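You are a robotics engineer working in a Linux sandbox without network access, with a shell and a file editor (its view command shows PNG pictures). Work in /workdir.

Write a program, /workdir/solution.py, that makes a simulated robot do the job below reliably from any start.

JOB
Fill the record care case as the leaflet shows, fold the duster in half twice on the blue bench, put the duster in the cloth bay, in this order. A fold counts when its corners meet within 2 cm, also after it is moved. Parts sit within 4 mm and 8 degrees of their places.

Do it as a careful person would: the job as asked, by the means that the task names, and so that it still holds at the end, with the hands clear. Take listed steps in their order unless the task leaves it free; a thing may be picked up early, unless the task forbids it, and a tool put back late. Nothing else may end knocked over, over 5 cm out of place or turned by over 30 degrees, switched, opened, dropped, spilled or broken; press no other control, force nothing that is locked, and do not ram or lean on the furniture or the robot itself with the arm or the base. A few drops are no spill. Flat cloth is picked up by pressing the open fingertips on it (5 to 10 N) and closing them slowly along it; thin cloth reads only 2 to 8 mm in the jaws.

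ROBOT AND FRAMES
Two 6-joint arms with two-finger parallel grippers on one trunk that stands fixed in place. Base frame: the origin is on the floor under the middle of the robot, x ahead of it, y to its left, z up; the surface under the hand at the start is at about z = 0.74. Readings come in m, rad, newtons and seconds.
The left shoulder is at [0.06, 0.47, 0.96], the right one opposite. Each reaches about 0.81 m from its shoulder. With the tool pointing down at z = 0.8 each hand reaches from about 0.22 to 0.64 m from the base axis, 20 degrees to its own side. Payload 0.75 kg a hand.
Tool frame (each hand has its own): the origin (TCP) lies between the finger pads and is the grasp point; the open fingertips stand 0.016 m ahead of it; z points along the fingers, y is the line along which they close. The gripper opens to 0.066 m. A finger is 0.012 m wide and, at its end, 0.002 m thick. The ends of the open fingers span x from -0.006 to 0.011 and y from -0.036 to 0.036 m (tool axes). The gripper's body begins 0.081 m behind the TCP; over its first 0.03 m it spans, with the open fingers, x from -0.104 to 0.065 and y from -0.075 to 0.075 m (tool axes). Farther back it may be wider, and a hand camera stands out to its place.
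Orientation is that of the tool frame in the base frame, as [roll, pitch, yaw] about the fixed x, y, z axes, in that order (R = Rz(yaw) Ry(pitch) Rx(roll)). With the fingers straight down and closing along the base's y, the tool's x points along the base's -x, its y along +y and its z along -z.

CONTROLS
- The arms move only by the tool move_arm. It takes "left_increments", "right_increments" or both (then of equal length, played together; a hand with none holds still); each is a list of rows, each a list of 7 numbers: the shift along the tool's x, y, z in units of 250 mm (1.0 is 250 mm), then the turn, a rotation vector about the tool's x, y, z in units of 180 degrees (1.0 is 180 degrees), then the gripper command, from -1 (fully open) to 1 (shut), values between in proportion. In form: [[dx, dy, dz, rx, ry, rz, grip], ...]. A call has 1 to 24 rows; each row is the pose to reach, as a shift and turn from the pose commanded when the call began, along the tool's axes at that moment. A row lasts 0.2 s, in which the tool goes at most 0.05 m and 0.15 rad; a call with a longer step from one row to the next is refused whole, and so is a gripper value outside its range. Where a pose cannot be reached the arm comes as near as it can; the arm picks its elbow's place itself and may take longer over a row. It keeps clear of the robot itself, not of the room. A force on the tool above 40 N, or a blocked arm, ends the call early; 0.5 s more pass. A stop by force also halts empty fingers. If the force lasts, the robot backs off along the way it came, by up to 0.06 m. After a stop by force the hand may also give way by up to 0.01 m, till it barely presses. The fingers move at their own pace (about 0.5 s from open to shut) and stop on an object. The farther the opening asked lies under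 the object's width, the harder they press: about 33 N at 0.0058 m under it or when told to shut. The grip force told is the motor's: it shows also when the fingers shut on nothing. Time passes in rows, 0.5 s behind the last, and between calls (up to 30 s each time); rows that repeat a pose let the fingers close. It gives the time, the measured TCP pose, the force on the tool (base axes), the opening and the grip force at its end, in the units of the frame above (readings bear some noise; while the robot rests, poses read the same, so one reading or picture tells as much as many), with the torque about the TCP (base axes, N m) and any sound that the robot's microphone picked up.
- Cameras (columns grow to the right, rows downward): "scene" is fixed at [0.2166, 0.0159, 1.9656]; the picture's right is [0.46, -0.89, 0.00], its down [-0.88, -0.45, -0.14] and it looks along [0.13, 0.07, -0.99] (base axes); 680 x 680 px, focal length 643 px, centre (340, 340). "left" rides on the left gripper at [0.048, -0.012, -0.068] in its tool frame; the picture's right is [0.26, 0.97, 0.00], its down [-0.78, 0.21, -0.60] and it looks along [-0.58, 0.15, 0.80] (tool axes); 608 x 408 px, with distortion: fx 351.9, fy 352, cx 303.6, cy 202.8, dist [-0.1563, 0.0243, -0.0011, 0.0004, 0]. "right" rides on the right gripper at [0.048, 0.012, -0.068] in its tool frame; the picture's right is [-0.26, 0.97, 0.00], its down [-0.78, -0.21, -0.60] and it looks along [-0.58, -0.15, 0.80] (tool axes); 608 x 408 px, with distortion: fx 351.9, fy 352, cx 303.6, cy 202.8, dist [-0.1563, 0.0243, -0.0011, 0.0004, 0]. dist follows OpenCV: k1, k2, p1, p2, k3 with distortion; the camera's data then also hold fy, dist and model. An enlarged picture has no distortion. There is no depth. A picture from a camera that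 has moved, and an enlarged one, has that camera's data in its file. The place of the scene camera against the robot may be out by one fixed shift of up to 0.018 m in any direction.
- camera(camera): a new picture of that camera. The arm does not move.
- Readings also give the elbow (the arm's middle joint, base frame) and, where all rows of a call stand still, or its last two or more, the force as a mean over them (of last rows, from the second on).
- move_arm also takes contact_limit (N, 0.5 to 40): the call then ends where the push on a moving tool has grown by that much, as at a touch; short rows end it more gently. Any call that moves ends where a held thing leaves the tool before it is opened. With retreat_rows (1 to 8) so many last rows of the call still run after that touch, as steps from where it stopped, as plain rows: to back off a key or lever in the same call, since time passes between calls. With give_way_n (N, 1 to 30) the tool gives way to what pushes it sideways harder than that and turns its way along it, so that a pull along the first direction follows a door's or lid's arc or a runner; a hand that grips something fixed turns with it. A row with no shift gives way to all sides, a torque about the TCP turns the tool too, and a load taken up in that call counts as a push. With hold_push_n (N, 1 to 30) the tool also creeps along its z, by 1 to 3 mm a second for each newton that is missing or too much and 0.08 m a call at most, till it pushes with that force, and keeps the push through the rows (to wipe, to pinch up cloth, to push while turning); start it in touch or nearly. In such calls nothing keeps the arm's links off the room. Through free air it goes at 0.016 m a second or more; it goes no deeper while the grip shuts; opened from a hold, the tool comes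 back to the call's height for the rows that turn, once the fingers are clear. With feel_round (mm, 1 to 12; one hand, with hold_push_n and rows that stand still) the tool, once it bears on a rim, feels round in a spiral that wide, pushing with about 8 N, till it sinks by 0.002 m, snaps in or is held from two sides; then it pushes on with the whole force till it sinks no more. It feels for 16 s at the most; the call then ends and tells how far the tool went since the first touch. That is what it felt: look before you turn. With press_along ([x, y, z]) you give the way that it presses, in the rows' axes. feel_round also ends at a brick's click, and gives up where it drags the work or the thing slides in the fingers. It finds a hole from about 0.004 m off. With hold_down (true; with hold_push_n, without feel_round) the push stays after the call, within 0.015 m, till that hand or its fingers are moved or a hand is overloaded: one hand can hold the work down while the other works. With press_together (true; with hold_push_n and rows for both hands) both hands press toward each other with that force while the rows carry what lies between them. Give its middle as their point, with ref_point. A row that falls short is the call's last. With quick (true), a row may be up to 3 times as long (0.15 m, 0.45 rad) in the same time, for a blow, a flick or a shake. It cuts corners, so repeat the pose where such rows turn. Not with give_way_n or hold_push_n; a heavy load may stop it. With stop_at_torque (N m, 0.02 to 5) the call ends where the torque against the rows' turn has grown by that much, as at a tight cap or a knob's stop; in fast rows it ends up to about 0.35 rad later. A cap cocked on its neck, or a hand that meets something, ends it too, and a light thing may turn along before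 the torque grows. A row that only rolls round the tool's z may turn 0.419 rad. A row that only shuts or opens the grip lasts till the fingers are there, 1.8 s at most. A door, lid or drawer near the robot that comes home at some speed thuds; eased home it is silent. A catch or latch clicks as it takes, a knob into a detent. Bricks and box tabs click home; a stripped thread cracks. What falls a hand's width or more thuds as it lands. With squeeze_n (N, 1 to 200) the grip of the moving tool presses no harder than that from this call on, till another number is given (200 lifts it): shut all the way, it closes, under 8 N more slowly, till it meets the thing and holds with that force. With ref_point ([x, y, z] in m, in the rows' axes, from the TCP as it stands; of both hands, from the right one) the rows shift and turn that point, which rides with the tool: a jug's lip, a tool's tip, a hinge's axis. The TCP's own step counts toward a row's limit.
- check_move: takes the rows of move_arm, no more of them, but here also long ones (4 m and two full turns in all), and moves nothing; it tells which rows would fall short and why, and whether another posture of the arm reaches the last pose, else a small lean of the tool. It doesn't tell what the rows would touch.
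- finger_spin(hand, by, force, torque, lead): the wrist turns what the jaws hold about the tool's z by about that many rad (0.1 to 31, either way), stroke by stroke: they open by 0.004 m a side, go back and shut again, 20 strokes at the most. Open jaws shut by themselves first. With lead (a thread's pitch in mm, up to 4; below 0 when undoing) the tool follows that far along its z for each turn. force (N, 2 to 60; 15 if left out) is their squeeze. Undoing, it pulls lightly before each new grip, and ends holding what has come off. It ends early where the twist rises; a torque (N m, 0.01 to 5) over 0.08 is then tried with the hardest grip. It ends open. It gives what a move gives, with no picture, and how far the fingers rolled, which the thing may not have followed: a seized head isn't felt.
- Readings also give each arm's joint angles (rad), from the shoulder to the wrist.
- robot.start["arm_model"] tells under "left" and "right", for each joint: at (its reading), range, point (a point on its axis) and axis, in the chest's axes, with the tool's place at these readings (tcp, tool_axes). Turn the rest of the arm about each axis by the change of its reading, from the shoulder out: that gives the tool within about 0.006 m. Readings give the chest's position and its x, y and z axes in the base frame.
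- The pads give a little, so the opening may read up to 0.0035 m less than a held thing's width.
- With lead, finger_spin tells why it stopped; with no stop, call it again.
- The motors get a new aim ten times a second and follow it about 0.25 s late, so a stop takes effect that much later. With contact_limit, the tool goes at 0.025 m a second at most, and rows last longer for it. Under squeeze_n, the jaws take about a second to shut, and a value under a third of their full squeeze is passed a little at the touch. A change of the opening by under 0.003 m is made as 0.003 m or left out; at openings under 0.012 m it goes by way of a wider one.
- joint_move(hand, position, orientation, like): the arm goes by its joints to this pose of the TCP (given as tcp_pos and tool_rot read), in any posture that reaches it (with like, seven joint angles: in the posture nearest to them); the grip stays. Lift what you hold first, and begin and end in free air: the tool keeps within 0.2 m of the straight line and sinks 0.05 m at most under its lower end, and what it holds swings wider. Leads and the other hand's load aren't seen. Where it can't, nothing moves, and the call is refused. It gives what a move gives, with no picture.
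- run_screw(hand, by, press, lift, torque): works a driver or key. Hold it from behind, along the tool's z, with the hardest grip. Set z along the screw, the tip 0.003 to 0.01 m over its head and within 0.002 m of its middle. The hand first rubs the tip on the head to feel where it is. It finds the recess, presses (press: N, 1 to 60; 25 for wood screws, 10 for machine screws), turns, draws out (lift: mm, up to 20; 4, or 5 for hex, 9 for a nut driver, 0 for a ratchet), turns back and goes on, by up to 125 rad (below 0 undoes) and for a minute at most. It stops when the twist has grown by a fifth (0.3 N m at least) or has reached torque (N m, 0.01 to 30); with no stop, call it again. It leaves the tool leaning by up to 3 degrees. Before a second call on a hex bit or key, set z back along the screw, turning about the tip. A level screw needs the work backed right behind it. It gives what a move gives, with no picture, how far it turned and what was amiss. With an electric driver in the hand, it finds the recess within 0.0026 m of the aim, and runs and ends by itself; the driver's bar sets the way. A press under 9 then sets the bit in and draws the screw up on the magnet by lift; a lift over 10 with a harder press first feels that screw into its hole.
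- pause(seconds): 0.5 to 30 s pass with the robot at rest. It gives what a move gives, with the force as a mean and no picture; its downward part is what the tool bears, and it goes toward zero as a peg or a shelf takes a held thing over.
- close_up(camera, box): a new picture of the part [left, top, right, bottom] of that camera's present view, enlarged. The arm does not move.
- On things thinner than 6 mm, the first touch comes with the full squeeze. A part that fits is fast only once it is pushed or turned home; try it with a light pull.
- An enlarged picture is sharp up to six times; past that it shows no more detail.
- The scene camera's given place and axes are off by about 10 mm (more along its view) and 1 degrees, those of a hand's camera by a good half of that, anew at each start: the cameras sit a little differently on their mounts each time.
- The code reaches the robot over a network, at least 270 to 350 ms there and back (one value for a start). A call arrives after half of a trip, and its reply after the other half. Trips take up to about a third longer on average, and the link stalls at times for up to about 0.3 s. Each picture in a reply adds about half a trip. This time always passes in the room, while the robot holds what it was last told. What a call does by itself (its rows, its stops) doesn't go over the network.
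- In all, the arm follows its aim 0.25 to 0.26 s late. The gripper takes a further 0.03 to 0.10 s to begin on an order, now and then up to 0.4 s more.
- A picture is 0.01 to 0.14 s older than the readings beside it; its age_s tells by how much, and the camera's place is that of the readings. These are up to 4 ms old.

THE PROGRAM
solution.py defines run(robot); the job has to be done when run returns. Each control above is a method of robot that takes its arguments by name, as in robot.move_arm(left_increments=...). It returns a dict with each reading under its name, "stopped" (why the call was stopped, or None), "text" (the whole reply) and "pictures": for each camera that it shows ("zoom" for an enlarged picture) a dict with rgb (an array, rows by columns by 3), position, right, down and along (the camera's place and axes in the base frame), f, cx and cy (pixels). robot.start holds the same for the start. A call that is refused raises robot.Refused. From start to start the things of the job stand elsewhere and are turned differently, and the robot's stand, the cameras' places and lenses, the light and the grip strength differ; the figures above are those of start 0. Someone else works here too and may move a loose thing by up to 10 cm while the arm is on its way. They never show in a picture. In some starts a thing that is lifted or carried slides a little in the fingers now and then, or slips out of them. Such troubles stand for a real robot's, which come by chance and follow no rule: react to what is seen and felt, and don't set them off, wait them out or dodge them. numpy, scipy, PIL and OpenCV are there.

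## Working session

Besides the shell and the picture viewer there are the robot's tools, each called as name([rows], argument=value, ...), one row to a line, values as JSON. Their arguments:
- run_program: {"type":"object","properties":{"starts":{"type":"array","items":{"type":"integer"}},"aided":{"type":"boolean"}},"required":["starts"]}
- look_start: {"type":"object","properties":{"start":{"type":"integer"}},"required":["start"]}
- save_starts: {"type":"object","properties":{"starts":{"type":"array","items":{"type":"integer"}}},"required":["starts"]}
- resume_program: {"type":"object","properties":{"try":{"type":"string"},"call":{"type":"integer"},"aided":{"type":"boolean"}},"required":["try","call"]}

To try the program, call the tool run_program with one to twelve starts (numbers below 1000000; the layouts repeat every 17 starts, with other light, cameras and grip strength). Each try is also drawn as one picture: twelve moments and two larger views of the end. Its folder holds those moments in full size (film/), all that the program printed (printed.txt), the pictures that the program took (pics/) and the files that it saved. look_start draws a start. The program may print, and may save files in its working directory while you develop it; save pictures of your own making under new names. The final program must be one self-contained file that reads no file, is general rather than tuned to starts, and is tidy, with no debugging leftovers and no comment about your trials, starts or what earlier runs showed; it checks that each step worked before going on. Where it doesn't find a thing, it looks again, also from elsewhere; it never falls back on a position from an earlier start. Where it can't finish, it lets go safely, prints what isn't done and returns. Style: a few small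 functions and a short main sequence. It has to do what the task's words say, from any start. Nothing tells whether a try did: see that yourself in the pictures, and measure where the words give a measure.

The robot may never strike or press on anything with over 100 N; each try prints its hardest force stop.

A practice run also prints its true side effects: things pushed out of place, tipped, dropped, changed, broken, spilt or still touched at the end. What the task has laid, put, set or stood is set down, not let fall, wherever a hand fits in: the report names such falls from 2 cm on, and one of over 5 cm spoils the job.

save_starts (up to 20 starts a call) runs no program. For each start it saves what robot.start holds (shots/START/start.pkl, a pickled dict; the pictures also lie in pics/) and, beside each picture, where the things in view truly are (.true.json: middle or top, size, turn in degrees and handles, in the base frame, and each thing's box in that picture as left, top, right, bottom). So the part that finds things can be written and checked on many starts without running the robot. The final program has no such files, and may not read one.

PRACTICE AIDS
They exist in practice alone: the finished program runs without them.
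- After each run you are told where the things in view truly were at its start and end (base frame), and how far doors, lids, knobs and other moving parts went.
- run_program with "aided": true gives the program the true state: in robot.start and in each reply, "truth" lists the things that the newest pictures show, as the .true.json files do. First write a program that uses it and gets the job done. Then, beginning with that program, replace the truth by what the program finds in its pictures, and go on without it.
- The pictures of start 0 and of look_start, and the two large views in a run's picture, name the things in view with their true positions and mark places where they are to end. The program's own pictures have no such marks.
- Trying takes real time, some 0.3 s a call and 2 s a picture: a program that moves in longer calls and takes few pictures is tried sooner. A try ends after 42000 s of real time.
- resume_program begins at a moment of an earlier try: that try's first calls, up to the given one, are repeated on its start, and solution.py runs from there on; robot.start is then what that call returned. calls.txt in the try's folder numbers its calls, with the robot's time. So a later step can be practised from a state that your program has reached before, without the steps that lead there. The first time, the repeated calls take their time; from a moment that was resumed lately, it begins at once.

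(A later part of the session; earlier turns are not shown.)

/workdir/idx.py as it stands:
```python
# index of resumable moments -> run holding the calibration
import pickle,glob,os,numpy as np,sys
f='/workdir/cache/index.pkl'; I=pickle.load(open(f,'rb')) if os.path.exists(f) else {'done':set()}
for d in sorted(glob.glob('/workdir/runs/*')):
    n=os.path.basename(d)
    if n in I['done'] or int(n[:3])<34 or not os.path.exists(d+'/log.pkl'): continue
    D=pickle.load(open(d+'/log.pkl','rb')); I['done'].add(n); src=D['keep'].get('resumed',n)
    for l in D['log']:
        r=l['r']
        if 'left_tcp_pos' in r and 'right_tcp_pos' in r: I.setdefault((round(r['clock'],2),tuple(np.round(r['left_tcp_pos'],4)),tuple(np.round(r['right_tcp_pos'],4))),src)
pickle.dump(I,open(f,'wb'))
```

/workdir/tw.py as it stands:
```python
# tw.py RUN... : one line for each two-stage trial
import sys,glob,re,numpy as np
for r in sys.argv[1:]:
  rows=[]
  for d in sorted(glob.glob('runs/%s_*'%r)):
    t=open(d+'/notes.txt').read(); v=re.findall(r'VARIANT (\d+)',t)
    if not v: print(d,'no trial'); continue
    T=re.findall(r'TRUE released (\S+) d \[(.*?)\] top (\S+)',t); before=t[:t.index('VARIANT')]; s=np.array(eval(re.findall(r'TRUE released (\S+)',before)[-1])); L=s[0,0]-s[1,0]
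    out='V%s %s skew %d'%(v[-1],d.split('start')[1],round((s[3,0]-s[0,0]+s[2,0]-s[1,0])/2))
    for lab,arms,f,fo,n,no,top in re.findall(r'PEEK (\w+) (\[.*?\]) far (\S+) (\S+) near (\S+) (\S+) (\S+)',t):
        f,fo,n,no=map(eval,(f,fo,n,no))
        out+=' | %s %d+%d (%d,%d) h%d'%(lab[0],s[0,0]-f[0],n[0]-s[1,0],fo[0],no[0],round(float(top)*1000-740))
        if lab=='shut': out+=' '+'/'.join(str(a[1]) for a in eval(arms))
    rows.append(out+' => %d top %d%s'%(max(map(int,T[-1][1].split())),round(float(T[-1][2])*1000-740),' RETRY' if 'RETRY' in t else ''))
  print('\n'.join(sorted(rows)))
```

run_program(starts=[1905,1840,1957,1959,1961,1962,1963,1973,1974,1976,1978,1979], aided=true)

```text
start 1905: the program ran to its end; ended at 878 s after 400 calls; force stops 0; side effects: none; picture: runs/170_start1905/film.png
truly, at the start (base frame, m): wash bottle middle [0.651, -0.145, 0.788], turned -109.0 degrees; stylus fluid bottle middle [0.596, -0.24, 0.771], turned -86.0 degrees; stylus brush middle [0.539, -0.373, 0.761], turned -102.0 degrees; record weight middle [0.619, -0.073, 0.762], turned -94.0 degrees; single adapter middle [0.542, -0.129, 0.754], turned -108.0 degrees; bubble level middle [0.643, -0.209, 0.753], turned -93.0 degrees; record brush middle [0.581, 0.018, 0.755], turned -45.0 degrees; spare stylus pod middle [0.547, -0.258, 0.756], turned -78.0 degrees; duster middle [0.47, 0.271, 0.742], its own corners [[0.301, 0.39, 0.741], [0.341, 0.115, 0.741], [0.637, 0.146, 0.741], [0.594, 0.438, 0.741]], 98% lying open; blue bench top [0.625, 0.1, 0.74], turned -90.0 degrees; cloth bay top [0.4, -0.071, 0.746], turned -90.0 degrees; record care case middle [0.4, -0.155, 0.755], turned -90.0 degrees
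truly, at the end (base frame, m): wash bottle middle [0.651, -0.145, 0.788], turned -109.0 degrees; stylus fluid bottle middle [0.596, -0.24, 0.771], turned -86.0 degrees; stylus brush middle [0.539, -0.373, 0.761], turned -102.0 degrees; record weight middle [0.619, -0.073, 0.762], turned -94.0 degrees; single adapter middle [0.542, -0.129, 0.754], turned -108.0 degrees; bubble level middle [0.643, -0.209, 0.753], turned -93.0 degrees; record brush middle [0.581, 0.018, 0.755], turned -45.0 degrees; spare stylus pod middle [0.547, -0.258, 0.756], turned -78.0 degrees; duster middle [0.47, 0.126, 0.742], its own corners [[0.612, 0.2, 0.742], [0.34, 0.204, 0.741], [0.33, 0.197, 0.741], [0.622, 0.188, 0.741]], 49% lying open; blue bench top [0.625, 0.1, 0.74], turned -90.0 degrees; cloth bay top [0.4, -0.071, 0.746], turned -90.0 degrees

start 1840: the program ran to its end; ended at 388 s after 178 calls; force stops 0; side effects: none; picture: runs/170_start1840/film.png
truly, at the start (base frame, m): wash bottle middle [0.652, -0.155, 0.788], turned -71.0 degrees; stylus fluid bottle middle [0.707, -0.162, 0.771], turned -68.0 degrees; stylus brush middle [0.587, -0.321, 0.761], turned -76.0 degrees; record weight middle [0.635, -0.061, 0.762], turned -55.0 degrees; single adapter middle [0.554, -0.172, 0.754], turned -95.0 degrees; bubble level middle [0.549, -0.273, 0.753], turned -105.0 degrees; record brush middle [0.542, -0.004, 0.755], turned -98.0 degrees; spare stylus pod middle [0.631, -0.255, 0.756], turned -56.0 degrees; duster middle [0.47, 0.271, 0.742], its own corners [[0.301, 0.39, 0.741], [0.341, 0.115, 0.741], [0.637, 0.146, 0.741], [0.594, 0.439, 0.741]], 98% lying open; blue bench top [0.625, 0.1, 0.74], turned -90.0 degrees; cloth bay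 top [0.4, -0.071, 0.746], turned -90.0 degrees; record care case middle [0.4, -0.155, 0.755], turned -90.0 degrees
truly, at the end (base frame, m): wash bottle middle [0.652, -0.155, 0.788], turned -71.0 degrees; stylus fluid bottle middle [0.707, -0.162, 0.771], turned -68.0 degrees; stylus brush middle [0.587, -0.321, 0.761], turned -76.0 degrees; record weight middle [0.635, -0.061, 0.762], turned -55.0 degrees; single adapter middle [0.554, -0.172, 0.754], turned -95.0 degrees; bubble level middle [0.549, -0.273, 0.753], turned -105.0 degrees; record brush middle [0.542, -0.004, 0.755], turned -98.0 degrees; spare stylus pod middle [0.631, -0.255, 0.756], turned -56.0 degrees; duster middle [0.343, 0.154, 0.742], its own corners [[0.28, 0.228, 0.741], [0.271, 0.222, 0.743], [0.271, 0.223, 0.742], [0.273, 0.223, 0.741]], 27% lying open; blue bench top [0.625, 0.1, 0.74], turned -90.0 degrees; cloth bay top [0.4, -0.071, 0.746], turned -90.0 degrees

start 1957: the program ran to its end; ended at 387 s after 180 calls; force stops 0; side effects: none; picture: runs/170_start1957/film.png
truly, at the start (base frame, m): wash bottle middle [0.595, -0.103, 0.788], turned -98.0 degrees; stylus fluid bottle middle [0.651, -0.127, 0.771], turned -69.0 degrees; stylus brush middle [0.581, -0.349, 0.761], turned -61.0 degrees; record weight middle [0.64, -0.028, 0.762], turned -97.0 degrees; single adapter middle [0.561, -0.18, 0.754], turned -74.0 degrees; bubble level middle [0.638, -0.187, 0.753], turned -108.0 degrees; record brush middle [0.568, 0.007, 0.755], turned -88.0 degrees; spare stylus pod middle [0.586, -0.261, 0.756], turned -70.0 degrees; duster middle [0.47, 0.271, 0.742], its own corners [[0.301, 0.39, 0.741], [0.341, 0.115, 0.741], [0.637, 0.146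, 0.741], [0.594, 0.439, 0.741]], 98% lying open; blue bench top [0.625, 0.1, 0.74], turned -90.0 degrees; cloth bay top [0.4, -0.071, 0.746], turned -90.0 degrees; record care case middle [0.4, -0.155, 0.755], turned -90.0 degrees
truly, at the end (base frame, m): wash bottle middle [0.595, -0.103, 0.788], turned -98.0 degrees; stylus fluid bottle middle [0.651, -0.127, 0.771], turned -69.0 degrees; stylus brush middle [0.581, -0.349, 0.761], turned -61.0 degrees; record weight middle [0.64, -0.028, 0.762], turned -97.0 degrees; single adapter middle [0.561, -0.18, 0.754], turned -74.0 degrees; bubble level middle [0.638, -0.187, 0.753], turned -108.0 degrees; record brush middle [0.568, 0.007, 0.755], turned -88.0 degrees; spare stylus pod middle [0.586, -0.261, 0.756], turned -70.0 degrees; duster middle [0.341, 0.155, 0.742], its own corners [[0.272, 0.226, 0.741], [0.27, 0.224, 0.743], [0.267, 0.222, 0.742], [0.268, 0.224, 0.741]], 26% lying open; blue bench top [0.625, 0.1, 0.74], turned -90.0 degrees; cloth bay top [0.4, -0.071, 0.746], turned -90.0 degrees

start 1959: the program ran to its end; ended at 390 s after 178 calls; force stops 0; side effects: none; picture: runs/170_start1959/film.png
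truly, at the start (base frame, m): wash bottle middle [0.652, -0.155, 0.788], turned -71.0 degrees; stylus fluid bottle middle [0.706, -0.163, 0.771], turned -68.0 degrees; stylus brush middle [0.587, -0.321, 0.761], turned -76.0 degrees; record weight middle [0.635, -0.062, 0.762], turned -55.0 degrees; single adapter middle [0.554, -0.172, 0.754], turned -95.0 degrees; bubble level middle [0.549, -0.273, 0.753], turned -105.0 degrees; record brush middle [0.542, -0.004, 0.755], turned -98.0 degrees; spare stylus pod middle [0.63, -0.255, 0.756], turned -56.0 degrees; duster middle [0.47, 0.271, 0.742], its own corners [[0.301, 0.39, 0.741], [0.341, 0.115, 0.741], [0.637, 0.146, 0.741], [0.594, 0.438, 0.741]], 98% lying open; blue bench top [0.625, 0.1, 0.74], turned -90.0 degrees; cloth bay top [0.4, -0.071, 0.746], turned -90.0 degrees; record care case middle [0.4, -0.155, 0.755], turned -90.0 degrees
truly, at the end (base frame, m): wash bottle middle [0.652, -0.155, 0.788], turned -71.0 degrees; stylus fluid bottle middle [0.706, -0.163, 0.771], turned -68.0 degrees; stylus brush middle [0.587, -0.321, 0.761], turned -76.0 degrees; record weight middle [0.635, -0.062, 0.762], turned -55.0 degrees; single adapter middle [0.554, -0.172, 0.754], turned -95.0 degrees; bubble level middle [0.549, -0.273, 0.753], turned -105.0 degrees; record brush middle [0.542, -0.004, 0.755], turned -98.0 degrees; spare stylus pod middle [0.63, -0.255, 0.756], turned -56.0 degrees; duster middle [0.345, 0.152, 0.742], its own corners [[0.275, 0.223, 0.741], [0.272, 0.22, 0.744], [0.273, 0.223, 0.742], [0.274, 0.222, 0.741]], 26% lying open; blue bench top [0.625, 0.1, 0.74], turned -90.0 degrees; cloth bay top [0.4, -0.071, 0.746], turned -90.0 degrees

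start 1961: the program ran to its end; ended at 421 s after 179 calls; force stops 0; side effects: none; picture: runs/170_start1961/film.png
truly, at the start (base frame, m): wash bottle middle [0.654, -0.119, 0.788], turned -104.0 degrees; stylus fluid bottle middle [0.691, -0.204, 0.771], turned -108.0 degrees; stylus brush middle [0.551, -0.305, 0.761], turned -102.0 degrees; record weight middle [0.633, -0.049, 0.762], turned -87.0 degrees; single adapter middle [0.566, -0.147, 0.754], turned -69.0 degrees; bubble level middle [0.608, -0.239, 0.753], turned -111.0 degrees; record brush middle [0.545, -0.042, 0.755], turned -100.0 degrees; spare stylus pod middle [0.548, -0.225, 0.756], turned -54.0 degrees; duster middle [0.47, 0.271, 0.742], its own corners [[0.301, 0.39, 0.741], [0.341, 0.115, 0.741], [0.637, 0.146, 0.741], [0.594, 0.438, 0.741]], 98% lying open; blue bench top [0.625, 0.1, 0.74], turned -90.0 degrees; cloth bay top [0.4, -0.071, 0.746], turned -90.0 degrees; record care case middle [0.4, -0.155, 0.755], turned -90.0 degrees
truly, at the end (base frame, m): wash bottle middle [0.654, -0.119, 0.788], turned -104.0 degrees; stylus fluid bottle middle [0.691, -0.204, 0.771], turned -108.0 degrees; stylus brush middle [0.551, -0.305, 0.761], turned -102.0 degrees; record weight middle [0.633, -0.049, 0.762], turned -87.0 degrees; single adapter middle [0.566, -0.147, 0.754], turned -69.0 degrees; bubble level middle [0.608, -0.239, 0.753], turned -111.0 degrees; record brush middle [0.545, -0.042, 0.755], turned -100.0 degrees; spare stylus pod middle [0.548, -0.225, 0.756], turned -54.0 degrees; duster middle [0.342, 0.159, 0.742], its own corners [[0.278, 0.235, 0.741], [0.274, 0.231, 0.744], [0.273, 0.232, 0.742], [0.273, 0.231, 0.741]], 26%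 lying open; blue bench top [0.625, 0.1, 0.74], turned -90.0 degrees; cloth bay top [0.4, -0.071, 0.746], turned -90.0 degrees

start 1962: the program ran to its end; ended at 905 s after 397 calls; force stops 0; side effects: none; picture: runs/170_start1962/film.png
truly, at the start (base frame, m): wash bottle middle [0.683, -0.301, 0.788], turned -70.0 degrees; stylus fluid bottle middle [0.623, -0.301, 0.771], turned -59.0 degrees; stylus brush middle [0.65, -0.492, 0.761], turned -99.0 degrees; record weight middle [0.635, -0.212, 0.762], turned -78.0 degrees; single adapter middle [0.541, -0.311, 0.754], turned -95.0 degrees; bubble level middle [0.613, -0.451, 0.753], turned -89.0 degrees; record brush middle [0.543, -0.22, 0.755], turned -88.0 degrees; spare stylus pod middle [0.684, -0.413, 0.756], turned -61.0 degrees; duster middle [0.47, 0.071, 0.742], its own corners [[0.301, 0.19, 0.741], [0.341, -0.085, 0.741], [0.637, -0.054, 0.741], [0.594, 0.238, 0.741]], 98% lying open; blue bench top [0.625, -0.1, 0.74], turned -90.0 degrees; cloth bay top [0.4, -0.271, 0.746], turned -90.0 degrees; record care case middle [0.4, -0.355, 0.755], turned -90.0 degrees
truly, at the end (base frame, m): wash bottle middle [0.683, -0.301, 0.788], turned -70.0 degrees; stylus fluid bottle middle [0.623, -0.301, 0.771], turned -59.0 degrees; stylus brush middle [0.65, -0.492, 0.761], turned -99.0 degrees; record weight middle [0.635, -0.212, 0.762], turned -78.0 degrees; single adapter middle [0.541, -0.311, 0.754], turned -95.0 degrees; bubble level middle [0.613, -0.451, 0.753], turned -89.0 degrees; record brush middle [0.543, -0.22, 0.755], turned -88.0 degrees; spare stylus pod middle [0.684, -0.413, 0.756], turned -61.0 degrees; duster middle [0.465, 0.112, 0.742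], its own corners [[0.613, 0.149, 0.742], [0.36, 0.213, 0.742], [0.356, 0.211, 0.741], [0.614, 0.146, 0.741]], 46% lying open; blue bench top [0.625, -0.1, 0.74], turned -90.0 degrees; cloth bay top [0.4, -0.271, 0.746], turned -90.0 degrees; record care case middle [0.4, -0.355, 0.755], turned -90.0 degrees

start 1963: the program ran to its end; ended at 411 s after 184 calls; force stops 0; side effects: none; picture: runs/170_start1963/film.png
truly, at the start (base frame, m): wash bottle middle [0.616, -0.142, 0.788], turned -70.0 degrees; stylus fluid bottle middle [0.6, -0.244, 0.771], turned -57.0 degrees; stylus brush middle [0.507, -0.371, 0.761], turned -93.0 degrees; record weight middle [0.55, -0.088, 0.762], turned -85.0 degrees; single adapter middle [0.551, -0.167, 0.754], turned -82.0 degrees; bubble level middle [0.548, -0.248, 0.753], turned -85.0 degrees; record brush middle [0.567, 0.009, 0.755], turned -91.0 degrees; spare stylus pod middle [0.62, -0.322, 0.756], turned -108.0 degrees; duster middle [0.47, 0.271, 0.742], its own corners [[0.301, 0.39, 0.741], [0.341, 0.115, 0.741], [0.637, 0.146, 0.741], [0.594, 0.438, 0.741]], 98% lying open; blue bench top [0.625, 0.1, 0.74], turned -90.0 degrees; cloth bay top [0.4, -0.071, 0.746], turned -90.0 degrees; record care case middle [0.4, -0.155, 0.755], turned -90.0 degrees; leaflet middle [0.765, -0.087, 0.873], turned -93.0 degrees
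truly, at the end (base frame, m): wash bottle middle [0.616, -0.142, 0.788], turned -70.0 degrees; stylus fluid bottle middle [0.6, -0.244, 0.771], turned -57.0 degrees; stylus brush middle [0.507, -0.371, 0.761], turned -93.0 degrees; record weight middle [0.55, -0.088, 0.762], turned -85.0 degrees; single adapter middle [0.551, -0.167, 0.754], turned -82.0 degrees; bubble level middle [0.548, -0.248, 0.753], turned -85.0 degrees; record brush middle [0.567, 0.009, 0.755], turned -91.0 degrees; spare stylus pod middle [0.62, -0.322, 0.756], turned -108.0 degrees; duster middle [0.339, 0.153, 0.742], its own corners [[0.271, 0.226, 0.741], [0.266, 0.221, 0.744], [0.267, 0.223, 0.742], [0.268, 0.223, 0.741]], 27% lying open; blue bench top [0.625, 0.1, 0.74], turned -90.0 degrees; cloth bay top [0.4, -0.071, 0.746], turned -90.0 degrees

start 1973: the program ran to its end; ended at 390 s after 177 calls; force stops 0; side effects: none; picture: runs/170_start1973/film.png
truly, at the start (base frame, m): wash bottle middle [0.651, -0.145, 0.788], turned -109.0 degrees; stylus fluid bottle middle [0.596, -0.24, 0.771], turned -86.0 degrees; stylus brush middle [0.539, -0.373, 0.761], turned -102.0 degrees; record weight middle [0.619, -0.073, 0.762], turned -94.0 degrees; single adapter middle [0.542, -0.129, 0.754], turned -108.0 degrees; bubble level middle [0.643, -0.209, 0.753], turned -93.0 degrees; record brush middle [0.581, 0.018, 0.755], turned -45.0 degrees; spare stylus pod middle [0.547, -0.258, 0.756], turned -78.0 degrees; duster middle [0.47, 0.271, 0.742], its own corners [[0.301, 0.39, 0.741], [0.341, 0.115, 0.741], [0.637, 0.146, 0.741], [0.594, 0.438, 0.741]], 98% lying open; blue bench top [0.625, 0.1, 0.74], turned -90.0 degrees; cloth bay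 top [0.4, -0.071, 0.746], turned -90.0 degrees; record care case middle [0.4, -0.155, 0.755], turned -90.0 degrees
truly, at the end (base frame, m): wash bottle middle [0.651, -0.145, 0.788], turned -109.0 degrees; stylus fluid bottle middle [0.596, -0.24, 0.771], turned -86.0 degrees; stylus brush middle [0.539, -0.373, 0.761], turned -102.0 degrees; record weight middle [0.619, -0.073, 0.762], turned -94.0 degrees; single adapter middle [0.542, -0.129, 0.754], turned -108.0 degrees; bubble level middle [0.643, -0.209, 0.753], turned -93.0 degrees; record brush middle [0.581, 0.018, 0.755], turned -45.0 degrees; spare stylus pod middle [0.547, -0.258, 0.756], turned -78.0 degrees; duster middle [0.345, 0.149, 0.742], its own corners [[0.272, 0.216, 0.741], [0.269, 0.211, 0.744], [0.269, 0.214, 0.742], [0.27, 0.215, 0.741]], 26% lying open; blue bench top [0.625, 0.1, 0.74], turned -90.0 degrees; cloth bay top [0.4, -0.071, 0.746], turned -90.0 degrees

start 1974: the program ran to its end; ended at 404 s after 177 calls; force stops 0; side effects: none; picture: runs/170_start1974/film.png
truly, at the start (base frame, m): wash bottle middle [0.595, -0.103, 0.788], turned -98.0 degrees; stylus fluid bottle middle [0.651, -0.128, 0.771], turned -69.0 degrees; stylus brush middle [0.581, -0.349, 0.761], turned -61.0 degrees; record weight middle [0.64, -0.028, 0.762], turned -97.0 degrees; single adapter middle [0.561, -0.18, 0.754], turned -74.0 degrees; bubble level middle [0.638, -0.187, 0.753], turned -108.0 degrees; record brush middle [0.568, 0.007, 0.755], turned -88.0 degrees; spare stylus pod middle [0.586, -0.261, 0.756], turned -70.0 degrees; duster middle [0.47, 0.271, 0.742], its own corners [[0.301, 0.39, 0.741], [0.341, 0.115, 0.741], [0.637, 0.146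, 0.741], [0.594, 0.438, 0.741]], 98% lying open; blue bench top [0.625, 0.1, 0.74], turned -90.0 degrees; cloth bay top [0.4, -0.071, 0.746], turned -90.0 degrees; record care case middle [0.4, -0.155, 0.755], turned -90.0 degrees
truly, at the end (base frame, m): wash bottle middle [0.595, -0.103, 0.788], turned -98.0 degrees; stylus fluid bottle middle [0.651, -0.128, 0.771], turned -69.0 degrees; stylus brush middle [0.581, -0.349, 0.761], turned -61.0 degrees; record weight middle [0.64, -0.028, 0.762], turned -97.0 degrees; single adapter middle [0.561, -0.18, 0.754], turned -74.0 degrees; bubble level middle [0.638, -0.187, 0.753], turned -108.0 degrees; record brush middle [0.568, 0.007, 0.755], turned -88.0 degrees; spare stylus pod middle [0.586, -0.261, 0.756], turned -70.0 degrees; duster middle [0.338, 0.153, 0.742], its own corners [[0.269, 0.224, 0.741], [0.266, 0.221, 0.744], [0.267, 0.223, 0.742], [0.268, 0.223, 0.741]], 27% lying open; blue bench top [0.625, 0.1, 0.74], turned -90.0 degrees; cloth bay top [0.4, -0.071, 0.746], turned -90.0 degrees

start 1976: the program ran to its end; ended at 393 s after 179 calls; force stops 0; side effects: none; picture: runs/170_start1976/film.png
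truly, at the start (base frame, m): wash bottle middle [0.652, -0.155, 0.788], turned -71.0 degrees; stylus fluid bottle middle [0.706, -0.163, 0.771], turned -68.0 degrees; stylus brush middle [0.587, -0.321, 0.761], turned -76.0 degrees; record weight middle [0.635, -0.062, 0.762], turned -55.0 degrees; single adapter middle [0.554, -0.172, 0.754], turned -95.0 degrees; bubble level middle [0.549, -0.273, 0.753], turned -105.0 degrees; record brush middle [0.542, -0.004, 0.755], turned -98.0 degrees; spare stylus pod middle [0.63, -0.255, 0.756], turned -56.0 degrees; duster middle [0.47, 0.271, 0.742], its own corners [[0.301, 0.39, 0.741], [0.341, 0.115, 0.741], [0.637, 0.146, 0.741], [0.594, 0.438, 0.741]], 98% lying open; blue bench top [0.625, 0.1, 0.74], turned -90.0 degrees; cloth bay top [0.4, -0.071, 0.746], turned -90.0 degrees; record care case middle [0.4, -0.155, 0.755], turned -90.0 degrees
truly, at the end (base frame, m): wash bottle middle [0.652, -0.155, 0.788], turned -71.0 degrees; stylus fluid bottle middle [0.706, -0.163, 0.771], turned -68.0 degrees; stylus brush middle [0.587, -0.321, 0.761], turned -76.0 degrees; record weight middle [0.635, -0.062, 0.762], turned -55.0 degrees; single adapter middle [0.554, -0.172, 0.754], turned -95.0 degrees; bubble level middle [0.549, -0.273, 0.753], turned -105.0 degrees; record brush middle [0.542, -0.004, 0.755], turned -98.0 degrees; spare stylus pod middle [0.63, -0.255, 0.756], turned -56.0 degrees; duster middle [0.34, 0.152, 0.742], its own corners [[0.273, 0.225, 0.741], [0.268, 0.22, 0.744], [0.268, 0.223, 0.742], [0.27, 0.223, 0.741]], 25% lying open; blue bench top [0.625, 0.1, 0.74], turned -90.0 degrees; cloth bay top [0.4, -0.071, 0.746], turned -90.0 degrees

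start 1978: the program ran to its end; ended at 397 s after 180 calls; force stops 0; side effects: none; picture: runs/170_start1978/film.png
truly, at the start (base frame, m): wash bottle middle [0.654, -0.119, 0.788], turned -104.0 degrees; stylus fluid bottle middle [0.691, -0.204, 0.771], turned -108.0 degrees; stylus brush middle [0.551, -0.305, 0.761], turned -102.0 degrees; record weight middle [0.633, -0.049, 0.762], turned -87.0 degrees; single adapter middle [0.566, -0.147, 0.754], turned -69.0 degrees; bubble level middle [0.608, -0.239, 0.753], turned -111.0 degrees; record brush middle [0.545, -0.042, 0.755], turned -100.0 degrees; spare stylus pod middle [0.548, -0.225, 0.756], turned -54.0 degrees; duster middle [0.47, 0.271, 0.742], its own corners [[0.301, 0.39, 0.741], [0.341, 0.115, 0.741], [0.637, 0.146, 0.741], [0.594, 0.438, 0.741]], 98% lying open; blue bench top [0.625, 0.1, 0.74], turned -90.0 degrees; cloth bay top [0.4, -0.071, 0.746], turned -90.0 degrees; record care case middle [0.4, -0.155, 0.755], turned -90.0 degrees
truly, at the end (base frame, m): wash bottle middle [0.654, -0.119, 0.788], turned -104.0 degrees; stylus fluid bottle middle [0.691, -0.204, 0.771], turned -108.0 degrees; stylus brush middle [0.551, -0.305, 0.761], turned -102.0 degrees; record weight middle [0.633, -0.049, 0.762], turned -87.0 degrees; single adapter middle [0.566, -0.147, 0.754], turned -69.0 degrees; bubble level middle [0.608, -0.239, 0.753], turned -111.0 degrees; record brush middle [0.545, -0.042, 0.755], turned -100.0 degrees; spare stylus pod middle [0.548, -0.225, 0.756], turned -54.0 degrees; duster middle [0.343, 0.155, 0.742], its own corners [[0.274, 0.226, 0.741], [0.272, 0.223, 0.743], [0.271, 0.224, 0.742], [0.272, 0.225, 0.741]], 27%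 lying open; blue bench top [0.625, 0.1, 0.74], turned -90.0 degrees; cloth bay top [0.4, -0.071, 0.746], turned -90.0 degrees

start 1979: the program ran to its end; ended at 395 s after 176 calls; force stops 0; side effects: none; picture: runs/170_start1979/film.png
truly, at the start (base frame, m): wash bottle middle [0.683, -0.301, 0.788], turned -70.0 degrees; stylus fluid bottle middle [0.623, -0.301, 0.771], turned -59.0 degrees; stylus brush middle [0.65, -0.492, 0.761], turned -99.0 degrees; record weight middle [0.635, -0.212, 0.762], turned -78.0 degrees; single adapter middle [0.541, -0.311, 0.754], turned -95.0 degrees; bubble level middle [0.613, -0.451, 0.753], turned -89.0 degrees; record brush middle [0.543, -0.22, 0.755], turned -88.0 degrees; spare stylus pod middle [0.684, -0.413, 0.756], turned -61.0 degrees; duster middle [0.47, 0.071, 0.742], its own corners [[0.301, 0.19, 0.741], [0.341, -0.085, 0.741], [0.637, -0.054, 0.741], [0.594, 0.238, 0.741]], 98% lying open; blue bench top [0.625, -0.1, 0.74], turned -90.0 degrees; cloth bay top [0.4, -0.271, 0.746], turned -90.0 degrees; record care case middle [0.4, -0.355, 0.755], turned -90.0 degrees
truly, at the end (base frame, m): wash bottle middle [0.683, -0.301, 0.788], turned -70.0 degrees; stylus fluid bottle middle [0.623, -0.301, 0.771], turned -59.0 degrees; stylus brush middle [0.65, -0.492, 0.761], turned -99.0 degrees; record weight middle [0.635, -0.212, 0.762], turned -78.0 degrees; single adapter middle [0.541, -0.311, 0.754], turned -95.0 degrees; bubble level middle [0.613, -0.451, 0.753], turned -89.0 degrees; record brush middle [0.543, -0.22, 0.755], turned -88.0 degrees; spare stylus pod middle [0.684, -0.413, 0.756], turned -61.0 degrees; duster middle [0.346, 0.14, 0.742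], its own corners [[0.272, 0.207, 0.741], [0.269, 0.203, 0.743], [0.269, 0.206, 0.742], [0.271, 0.205, 0.741]], 26% lying open; blue bench top [0.625, -0.1, 0.74], turned -90.0 degrees; cloth bay top [0.4, -0.271, 0.746], turned -90.0 degrees; record care case middle [0.4, -0.355, 0.755], turned -90.0 degrees
```

```bash
cd /workdir && python3 t81.py 170; python3 tw.py 170 | grep RETRY; grep -E "PEEK|pressed|RETRY|TRUE rel" runs/170_start1962/notes.txt | cut -c1-200 | head -16
```

```text
170 apex  -2.0 out 11.2 open 28 | V0 1840 skew -2 | w 11+9 (0,-2) h21 | s 15+20 (0,-3) h25 4.1/2.9 => 11 top 13
170 apex  -2.0 out  9.8 open 28 | V0 1905 skew 2 | w 9+9 (2,1) h21 | s 17+28 (11,-12) h26 2.1/1.8 | w -3+32 (8,0) => 292
170 apex  -3.5 out 11.0 open 27 | V0 1957 skew -2 | w 10+10 (-1,-3) h20 | s 14+21 (-1,-3) h25 4.0/4.4 => 6 top 11
170 apex  -2.5 out 11.5 open 27 | V0 1959 skew -2 | w 8+12 (0,-3) h20 | s 14+21 (0,-3) h21 3.7/3.5 => 5 top 12
170 apex  -3.0 out 11.0 open 28 | V0 1961 skew -3 | w 6+11 (-2,-3) h19 | s 10+25 (-1,-4) h26 4.0/2.9 => 6 top 11
170 apex  -4.2 out 10.5 open 27 | V0 1962 skew -2 | w 9+9 (-1,-2) h20 | s 16+21 (4,-5) h26 2.7/2.0 | w -14+39 (0,-=> 266
170 apex  -3.0 out 10.3 open 28 | V0 1963 skew -1 | w 7+11 (-1,-2) h20 | s 11+23 (0,-2) h24 4.1/2.9 => 8 top 12
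170 apex  -5.2 out 10.5 open 27 | V0 1973 skew 0 | w 7+13 (2,-4) h18 | s 13+24 (3,-2) h23 2.2/3.3 => 7 top 12
170 apex  -4.0 out 11.5 open 27 | V0 1974 skew -1 | w 10+9 (-1,-2) h20 | s 18+18 (1,-2) h22 2.4/3.4 => 5 top 11
170 apex  -4.2 out 12.0 open 27 | V0 1976 skew 0 | w 8+12 (0,-3) h20 | s 13+24 (1,-2) h24 4.1/3.0 => 8 top 11
170 apex  -3.2 out 11.5 open 27 | V0 1978 skew 0 | w 9+11 (0,-2) h20 | s 12+24 (-1,-3) h25 4.2/3.0 => 4 top 11
170 apex  -2.5 out 11.2 open 28 | V0 1979 skew -2 | w 9+11 (0,-2) h19 | s 13+23 (0,-3) h24 2.9/3.4 => 5 top 12
V0 1905 skew 2 | h 8+10 (2,1) h18 | w 9+9 (2,1) h21 | s 17+28 (11,-12) h26 2.1/1.8 | w -3+32 (8,0) h21 | s 11+57 (16,-24) h25 2.1/2.1 | w -7+57 (12,-14) h27 | s 5+62 (14,-15) h34 2.8/2.4 => 292 top 20 RETRY
V0 1962 skew -2 | h 9+9 (-2,-2) h16 | w 9+9 (-1,-2) h20 | s 16+21 (4,-5) h26 2.7/2.0 | w -14+39 (0,-3) h17 | s -11+54 (0,-4) h25 2.8/2.0 | w -29+61 (-1,-5) h20 | s -24+73 (2,-5) h24 2.7/2.2 => 266 top 24 RETRY
[60 156] pressed [('l', '[1,-2,3]', 'roll', np.float64(0.004), 'lean', 0.01, 12.0)]
[65 170] TRUE released [[-123,698,1],[-114,400,1],[178,407,1],[175,704,1]] d [298 419 298 292 419 297] top 0.743
[78 208] pressed [('r', '[1,0,2]', 'roll', np.float64(-0.003), 'lean', 0.46, 14.0), ('l', '[2,-1,4]', 'roll', np.float64(-0.01), 'lean', -0.0, 26.0)]
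[108 273] TRUE released [[186,556,2],[-112,554,1],[-114,552,1],[185,555,1]] d [298 300   2   3 297 299] top 0.752
[121 311] pressed [('r', '[2,0,2]', 'roll', np.float64(0.0), 'lean', 0.51, 22.0), ('l', '[1,0,2]', 'roll', np.float64(-0.003), 'lean', -0.26, 27.0)]
[128 317] PEEK held [('r', 41.0, 23), ('l', 35.1, 30)] far [177,555] [-2,0] near [-103,556] [-2,-2] 0.756
[133 322] PEEK wave [('r', 40.9, -2), ('l', 37.2, -6)] far [177,549] [-1,-1] near [-103,555] [-2,-1] 0.76
[138 333] pressed [('r', '[2,1,2]', 'roll', np.float64(-0.001), 'lean', 0.52, 20.0), ('l', '[2,0,2]', 'roll', np.float64(-0.007), 'lean', -0.25, 25.0)]
[159 358] PEEK shut [('r', 2.7, 0), ('l', 2.0, 0)] far [170,536] [4,-3] near [-91,558] [-5,0] 0.766
[159 358] RETRY cloth Retry('the left jaws have missed a layer, or hold a lump') [0.002, 0.0027]
[171 388] TRUE released [[172,537,2],[-93,559,2],[-97,558,1],[176,534,1]] d [266 270   5   4 270 274] top 0.767
[184 426] pressed [('l', '[2,-1,3]', 'roll', np.float64(-0.003), 'lean', 0.01, 12.0), ('r', '[1,1,2]', 'roll', np.float64(0.004), 'lean', 0.51, 23.0)]
[194 452] TRUE released [[208,528,2],[-86,558,1],[-89,555,1],[207,528,1]] d [296 298   1   4 295 297] top 0.752
[207 491] pressed [('l', '[3,-1,3]', 'roll', np.float64(-0.001), 'lean', 0.09, 13.0), ('r', '[1,1,2]', 'roll', np.float64(0.005), 'lean', 0.51, 24.0)]
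[217 516] TRUE released [[210,526,2],[-83,557,1],[-86,554,1],[209,526,1]] d [295 297   1   4 294 296] top 0.749
[230 554] pressed [('r', '[3,1,2]', 'roll', np.float64(0.0), 'lean', 0.51, 24.0), ('l', '[1,0,2]', 'roll', np.float64(-0.001), 'lean', -0.26, 29.0)]
```

View /workdir/v/a.png

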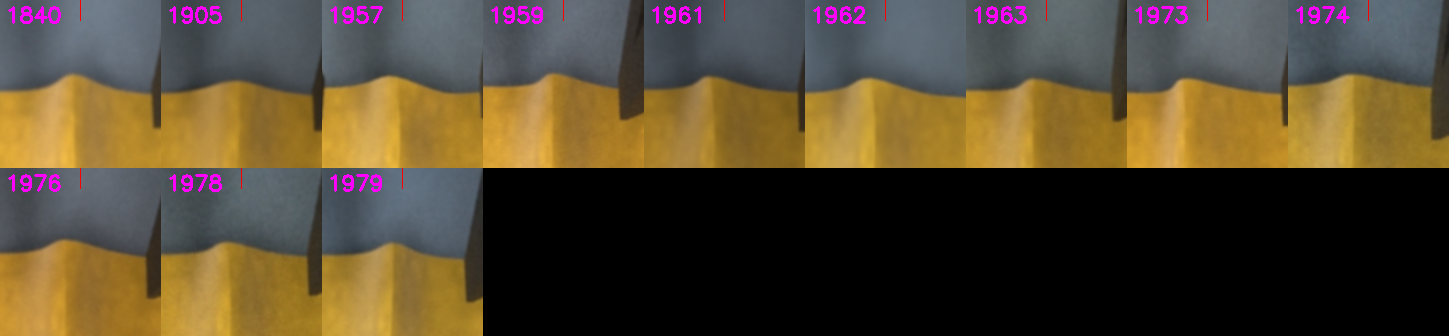

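```bash
cd /workdir; grep -n -A22 "^def resumed" tr.py; cat f3.py; grep -n "PEEK wave" runs/170_start1905/notes.txt | head -1 | cut -c1-30; sed -n 125,140p runs/170_start1962/calls.txt | cut -c1-100; grep -n "GIVE\b" src/30_arm.py; grep -n -A12 "^def friction_lead" src/30_arm.py
```

```text
# fold-2 pinch experiments with corner tracking
def cn(S):
    S.robot.camera(camera='scene'); return apply(inv(S.case),truth_corners(S.robot,S))*1000
def gathers(c,c0):
    """for far top, far bottom, near top, near bottom: inward shift at the open edge / at the crease"""
    far=np.argsort(-c0[:,0])[:2]; near=np.argsort(-c0[:,0])[2:]; out=[]
    for pair,s in ((far,-1),(near,1)):
        for k in sorted(pair,key=lambda k:k not in TOP):
            d=c[k]-c0[k]; out.append('%d/%d'%(round(s*d[0]),round(s*d[0]-d[1])))
    return ' '.join(out)
TOP=[0,1]
def pinch2(S,L,R,insetR=0.007,insetL=0.012,leanR=0.5,leanL=-0.25,wR=0.045,wL=0.045,FR=25,FL=25,track=True,lagR=0,lagL=0,steps=10,pull=0):
    corners=see_duster(S,L); seen=see_duster(S,R); c0=cn(S); TOP[:]=[0,1]
    tR=edge_touch(seen,0,insetR)+(0,0,0,0,leanR,0); tL=np.r_[edge_touch(corners,2,insetL)[:3],tR[3],leanL,0]
    touches={R:tR,L:tL}; W={R:wR,L:wL}; F={R:FR,L:FL}; lag={R:lagR,L:lagL}; aims={}
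    for arm,t in touches.items():
        T=reaching(arm,t,True); arm.grip=W[arm]; travel(S,arm,raised(T,0.04))
        down=arm.leads([arm.joints(raised(T,h)) for h in np.linspace(0.036,0,13)],False)
        aims[arm]=down+[pushing(down[-1],F[arm]*s) for s in (0.5,1,1,1)]
    play(aims); aims={a:r[-1] for a,r in aims.items()}
    p={a:apply(inv(S.case),present_touch(a,1.57)[:3])*1000 for a in touches}
    note('pressed inset R %.1f L %.1f'%(p[R][1]-c0[:,1].mean()+149.7,c0[:,1].mean()-p[L][1]),'dx R %.1f L %.1f'%(p[R][0]-c0[:,0].mean(),p[L][0]-c0[:,0].mean()),'F',R.force[2],L.force[2],'top',TOP,gathers(cn(S),c0))
    ways={a:a.joints(reaching(a,t+(0,pull*(1 if a is L else -1),0,0,0,0),True))-a.joints(reaching(a,t,True)) for a,t in touches.items()}
    for k in range(1,steps+2+max(lagR,lagL)):
        for a in touches: a.grip=W[a]*(1-np.clip((k-lag[a])/steps,0,1))
        for _ in range(2):
            with suppress(Retry):
                play({a:[aim+min(k/steps,1)*ways[a]] for a,aim in aims.items()}); break
        if track and k%2==0:
            S.robot.close_up(camera='left',box=[130,0,560,260]); note(' step',k,mm(R.opening),mm(L.opening),gathers(apply(inv(S.case),truth_corners(S.robot,S))*1000,c0),'F',R.force[2],L.force[2])
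    note(' closed',mm(R.opening),mm(L.opening),gathers(cn(S),c0))
    carry({a:[present_touch(a,1.57)+(0,0,0.01,0,0,0)] for a in touches},0.004)
    note('pinched',mm(R.opening),mm(L.opening),gathers(cn(S),c0))
    for a in touches: S.robot.close_up(camera=a.side,box=[130,0,560,260])
    carry({a:[present_touch(a,1.57)+(0,0,0.15,0,0,0)] for a in touches})
    c=cn(S); h={a:apply(inv(S.case),present_touch(a,1.57)[:3])*1000 for a in touches}
    u=unit(h[L]-h[R]); s=(c-h[R])@u; d=np.linalg.norm(c-h[R]-s[:,None]*u,axis=1); P=np.c_[s,d]
    note('HANG',str(P.round().astype(int).tolist()).replace(' ',''),'spread %d'%np.linalg.norm(P[:,None]-P,axis=-1).max())
21:[140 310] PEEK wave [('r', 
125 317.3 s move_arm
126 317.7 s camera
127 318.2 s camera
128 318.7 s camera
129 321.6 s move_arm
130 322.1 s camera
131 322.7 s camera
132 323.2 s camera
133 323.7 s camera
134 324.2 s camera
135 326.4 s move_arm
136 328.5 s move_arm
137 328.9 s camera
138 333.4 s move_arm
139 334.8 s move_arm
140 336.0 s move_arm
7:GIVE = np.array([0, 3.7, 3, 6, 10, 0]) / 1000  # of the joints, in rad for a newton metre
39:    return band * direction / 1000 - GIVE * torque - (0, 0, 0.005, 0, 0, 0)
35:def friction_lead(q, direction, load):
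36-    """How far the joints' aim has to lie from q to hold them there (direction 0) or to move them on (+-1)."""
37-    torque = moments(q, load)
38-    band = (3, 12.5, 7.5, 1.5, 4.5, 2.5) + torque * (0, 1.2, 0.5, 0, 2, 0)
39-    return band * direction / 1000 - GIVE * torque - (0, 0, 0.005, 0, 0, 0)
40-
41-
42-def sweep(start, end, pace=1.0):
43-    """A path on which all joints turn evenly."""
44-    count = int(np.abs((end - start) / (0.07, 0.1, 0.13, 0.12, 0.12, 0.12)).max() / pace) + 1
45-    return [start + (end - start) * (k + 1) / count for k in range(count)]
46-
47-
```

```bash
cd /workdir && cat build.sh; grep -n -A22 "^def resumed" dev.py; grep -n -A32 "^def harness" dev.py; grep -l "index.pkl" *.py; cat e60.py | head -20
```

```text
#!/bin/bash
# build.sh [experiment.py] : src -> solution.py (with the harness if an experiment is named)
cd /workdir; python3 idx.py; cat src/*.py > core.py
if [ -n "$1" ]; then cat core.py dev.py "$@" > solution.py; else cp core.py solution.py; fi
python3 -m py_compile solution.py
50:def resumed(robot,pat):
51-    """arms and scene of an earlier try"""
52-    import glob
53-    D=pickle.load(open(sorted(glob.glob('/workdir/runs/%s*'%pat))[0]+'/log.pkl','rb')); now=robot.start
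54-    robot.start={**D['start'],**now}; arms=[Arm(robot,s) for s in ('left','right')]
55-    for a in arms: a.bench=KEEP[a.side+'_bench']=D['keep'].get(a.side+'_bench'); a.errors=KEEP[a.side]=D['keep'].get(a.side,np.zeros(18)); a.grip=0 if now[a.side+'_gripper_force']>5 else min(a.opening,OPEN)
56-    S=Scene.__new__(Scene); S.robot=robot; S.places={}; S.failed=[]; S.case=KEEP['case']=D['keep']['case']; v=D['views'][0]
57-    S.whole=View(dict(v['meta'],rgb=np.zeros((680,680,3),np.uint8))); VIEWS.pop(); S.whole.T=v['T']; KEEP['resumed']=pat; S.edge=S.case[0,3]-0.148
58-    for a in arms:
59-        last=[l for l in D['log'] if l['r'].get('clock')==now['clock']]
60-        a.aim=a.shoulder@forward(a.lead(a.q,0))
61-    return S,*arms
28:def harness(main):
29-    def run(robot):
30-        t0=time.process_time(); spy=Spy(robot)
31-        try: main(spy)
32-        except Exception: note(traceback.format_exc()); print(traceback.format_exc().splitlines()[-1][:150])
33-        finally:
34-            note('cpu',time.process_time()-t0)
35-            pickle.dump(dict(log=LOG,keep=KEEP,start={k:v for k,v in robot.start.items() if k!='pictures'},views=[dict(n=v.n,T=v.T,bench=v.bench,meta=v.meta,hidden=v.hidden if getattr(v,'packed',0) else np.packbits(v.hidden)) for v in VIEWS]),open('log.pkl','wb'))
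36-    return run
37-import os, hashlib
38-def setup(robot,sides=('left','right')):
39-    """park, find the case, calibrate (cached between dev runs)"""
40-    arms={s:Arm(robot,s) for s in ('left','right')}
41-    for a in arms.values(): a.jump(a.parking)
42-    S=Scene(robot); KEEP['case']=S.case; note('case',S.case[:3,3],heading(S.case))
43-    for s in sides:
44-        a=arms[s]; calibrate(a,S.case); KEEP[s+'_bench']=a.bench
45-        note(s,np.degrees(a.errors[:6]),a.errors[6:9]*1000,np.degrees(a.errors[9:12]),a.errors[12:15]*1000,np.degrees(a.errors[15:])); KEEP[s]=a.errors
46-    return S,arms['left'],arms['right']
47-def room(robot,S):
48-    """true base frame -> room frame"""
49-    c=thing(robot,'cloth bay'); return S.case@inv(flat(*c['top'][:2],BENCH,np.radians(c['yaw']+90))@pose((0,-0.084,0)))
50-def resumed(robot,pat):
51-    """arms and scene of an earlier try"""
52-    import glob
53-    D=pickle.load(open(sorted(glob.glob('/workdir/runs/%s*'%pat))[0]+'/log.pkl','rb')); now=robot.start
54-    robot.start={**D['start'],**now}; arms=[Arm(robot,s) for s in ('left','right')]
55-    for a in arms: a.bench=KEEP[a.side+'_bench']=D['keep'].get(a.side+'_bench'); a.errors=KEEP[a.side]=D['keep'].get(a.side,np.zeros(18)); a.grip=0 if now[a.side+'_gripper_force']>5 else min(a.opening,OPEN)
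56-    S=Scene.__new__(Scene); S.robot=robot; S.places={}; S.failed=[]; S.case=KEEP['case']=D['keep']['case']; v=D['views'][0]
57-    S.whole=View(dict(v['meta'],rgb=np.zeros((680,680,3),np.uint8))); VIEWS.pop(); S.whole.T=v['T']; KEEP['resumed']=pat; S.edge=S.case[0,3]-0.148
58-    for a in arms:
59-        last=[l for l in D['log'] if l['r'].get('clock')==now['clock']]
60-        a.aim=a.shoulder@forward(a.lead(a.q,0))
idx.py
solution.py
trc.py
VARS=[dict(insetR=0.003,FR=26,FL=26)]
def main(robot):
    S,L,R=packed(robot,which(robot)); v=VARS[variant(len(VARS))]; note(v); pinch2(S,L,R,**v)
run=harness(main)
```

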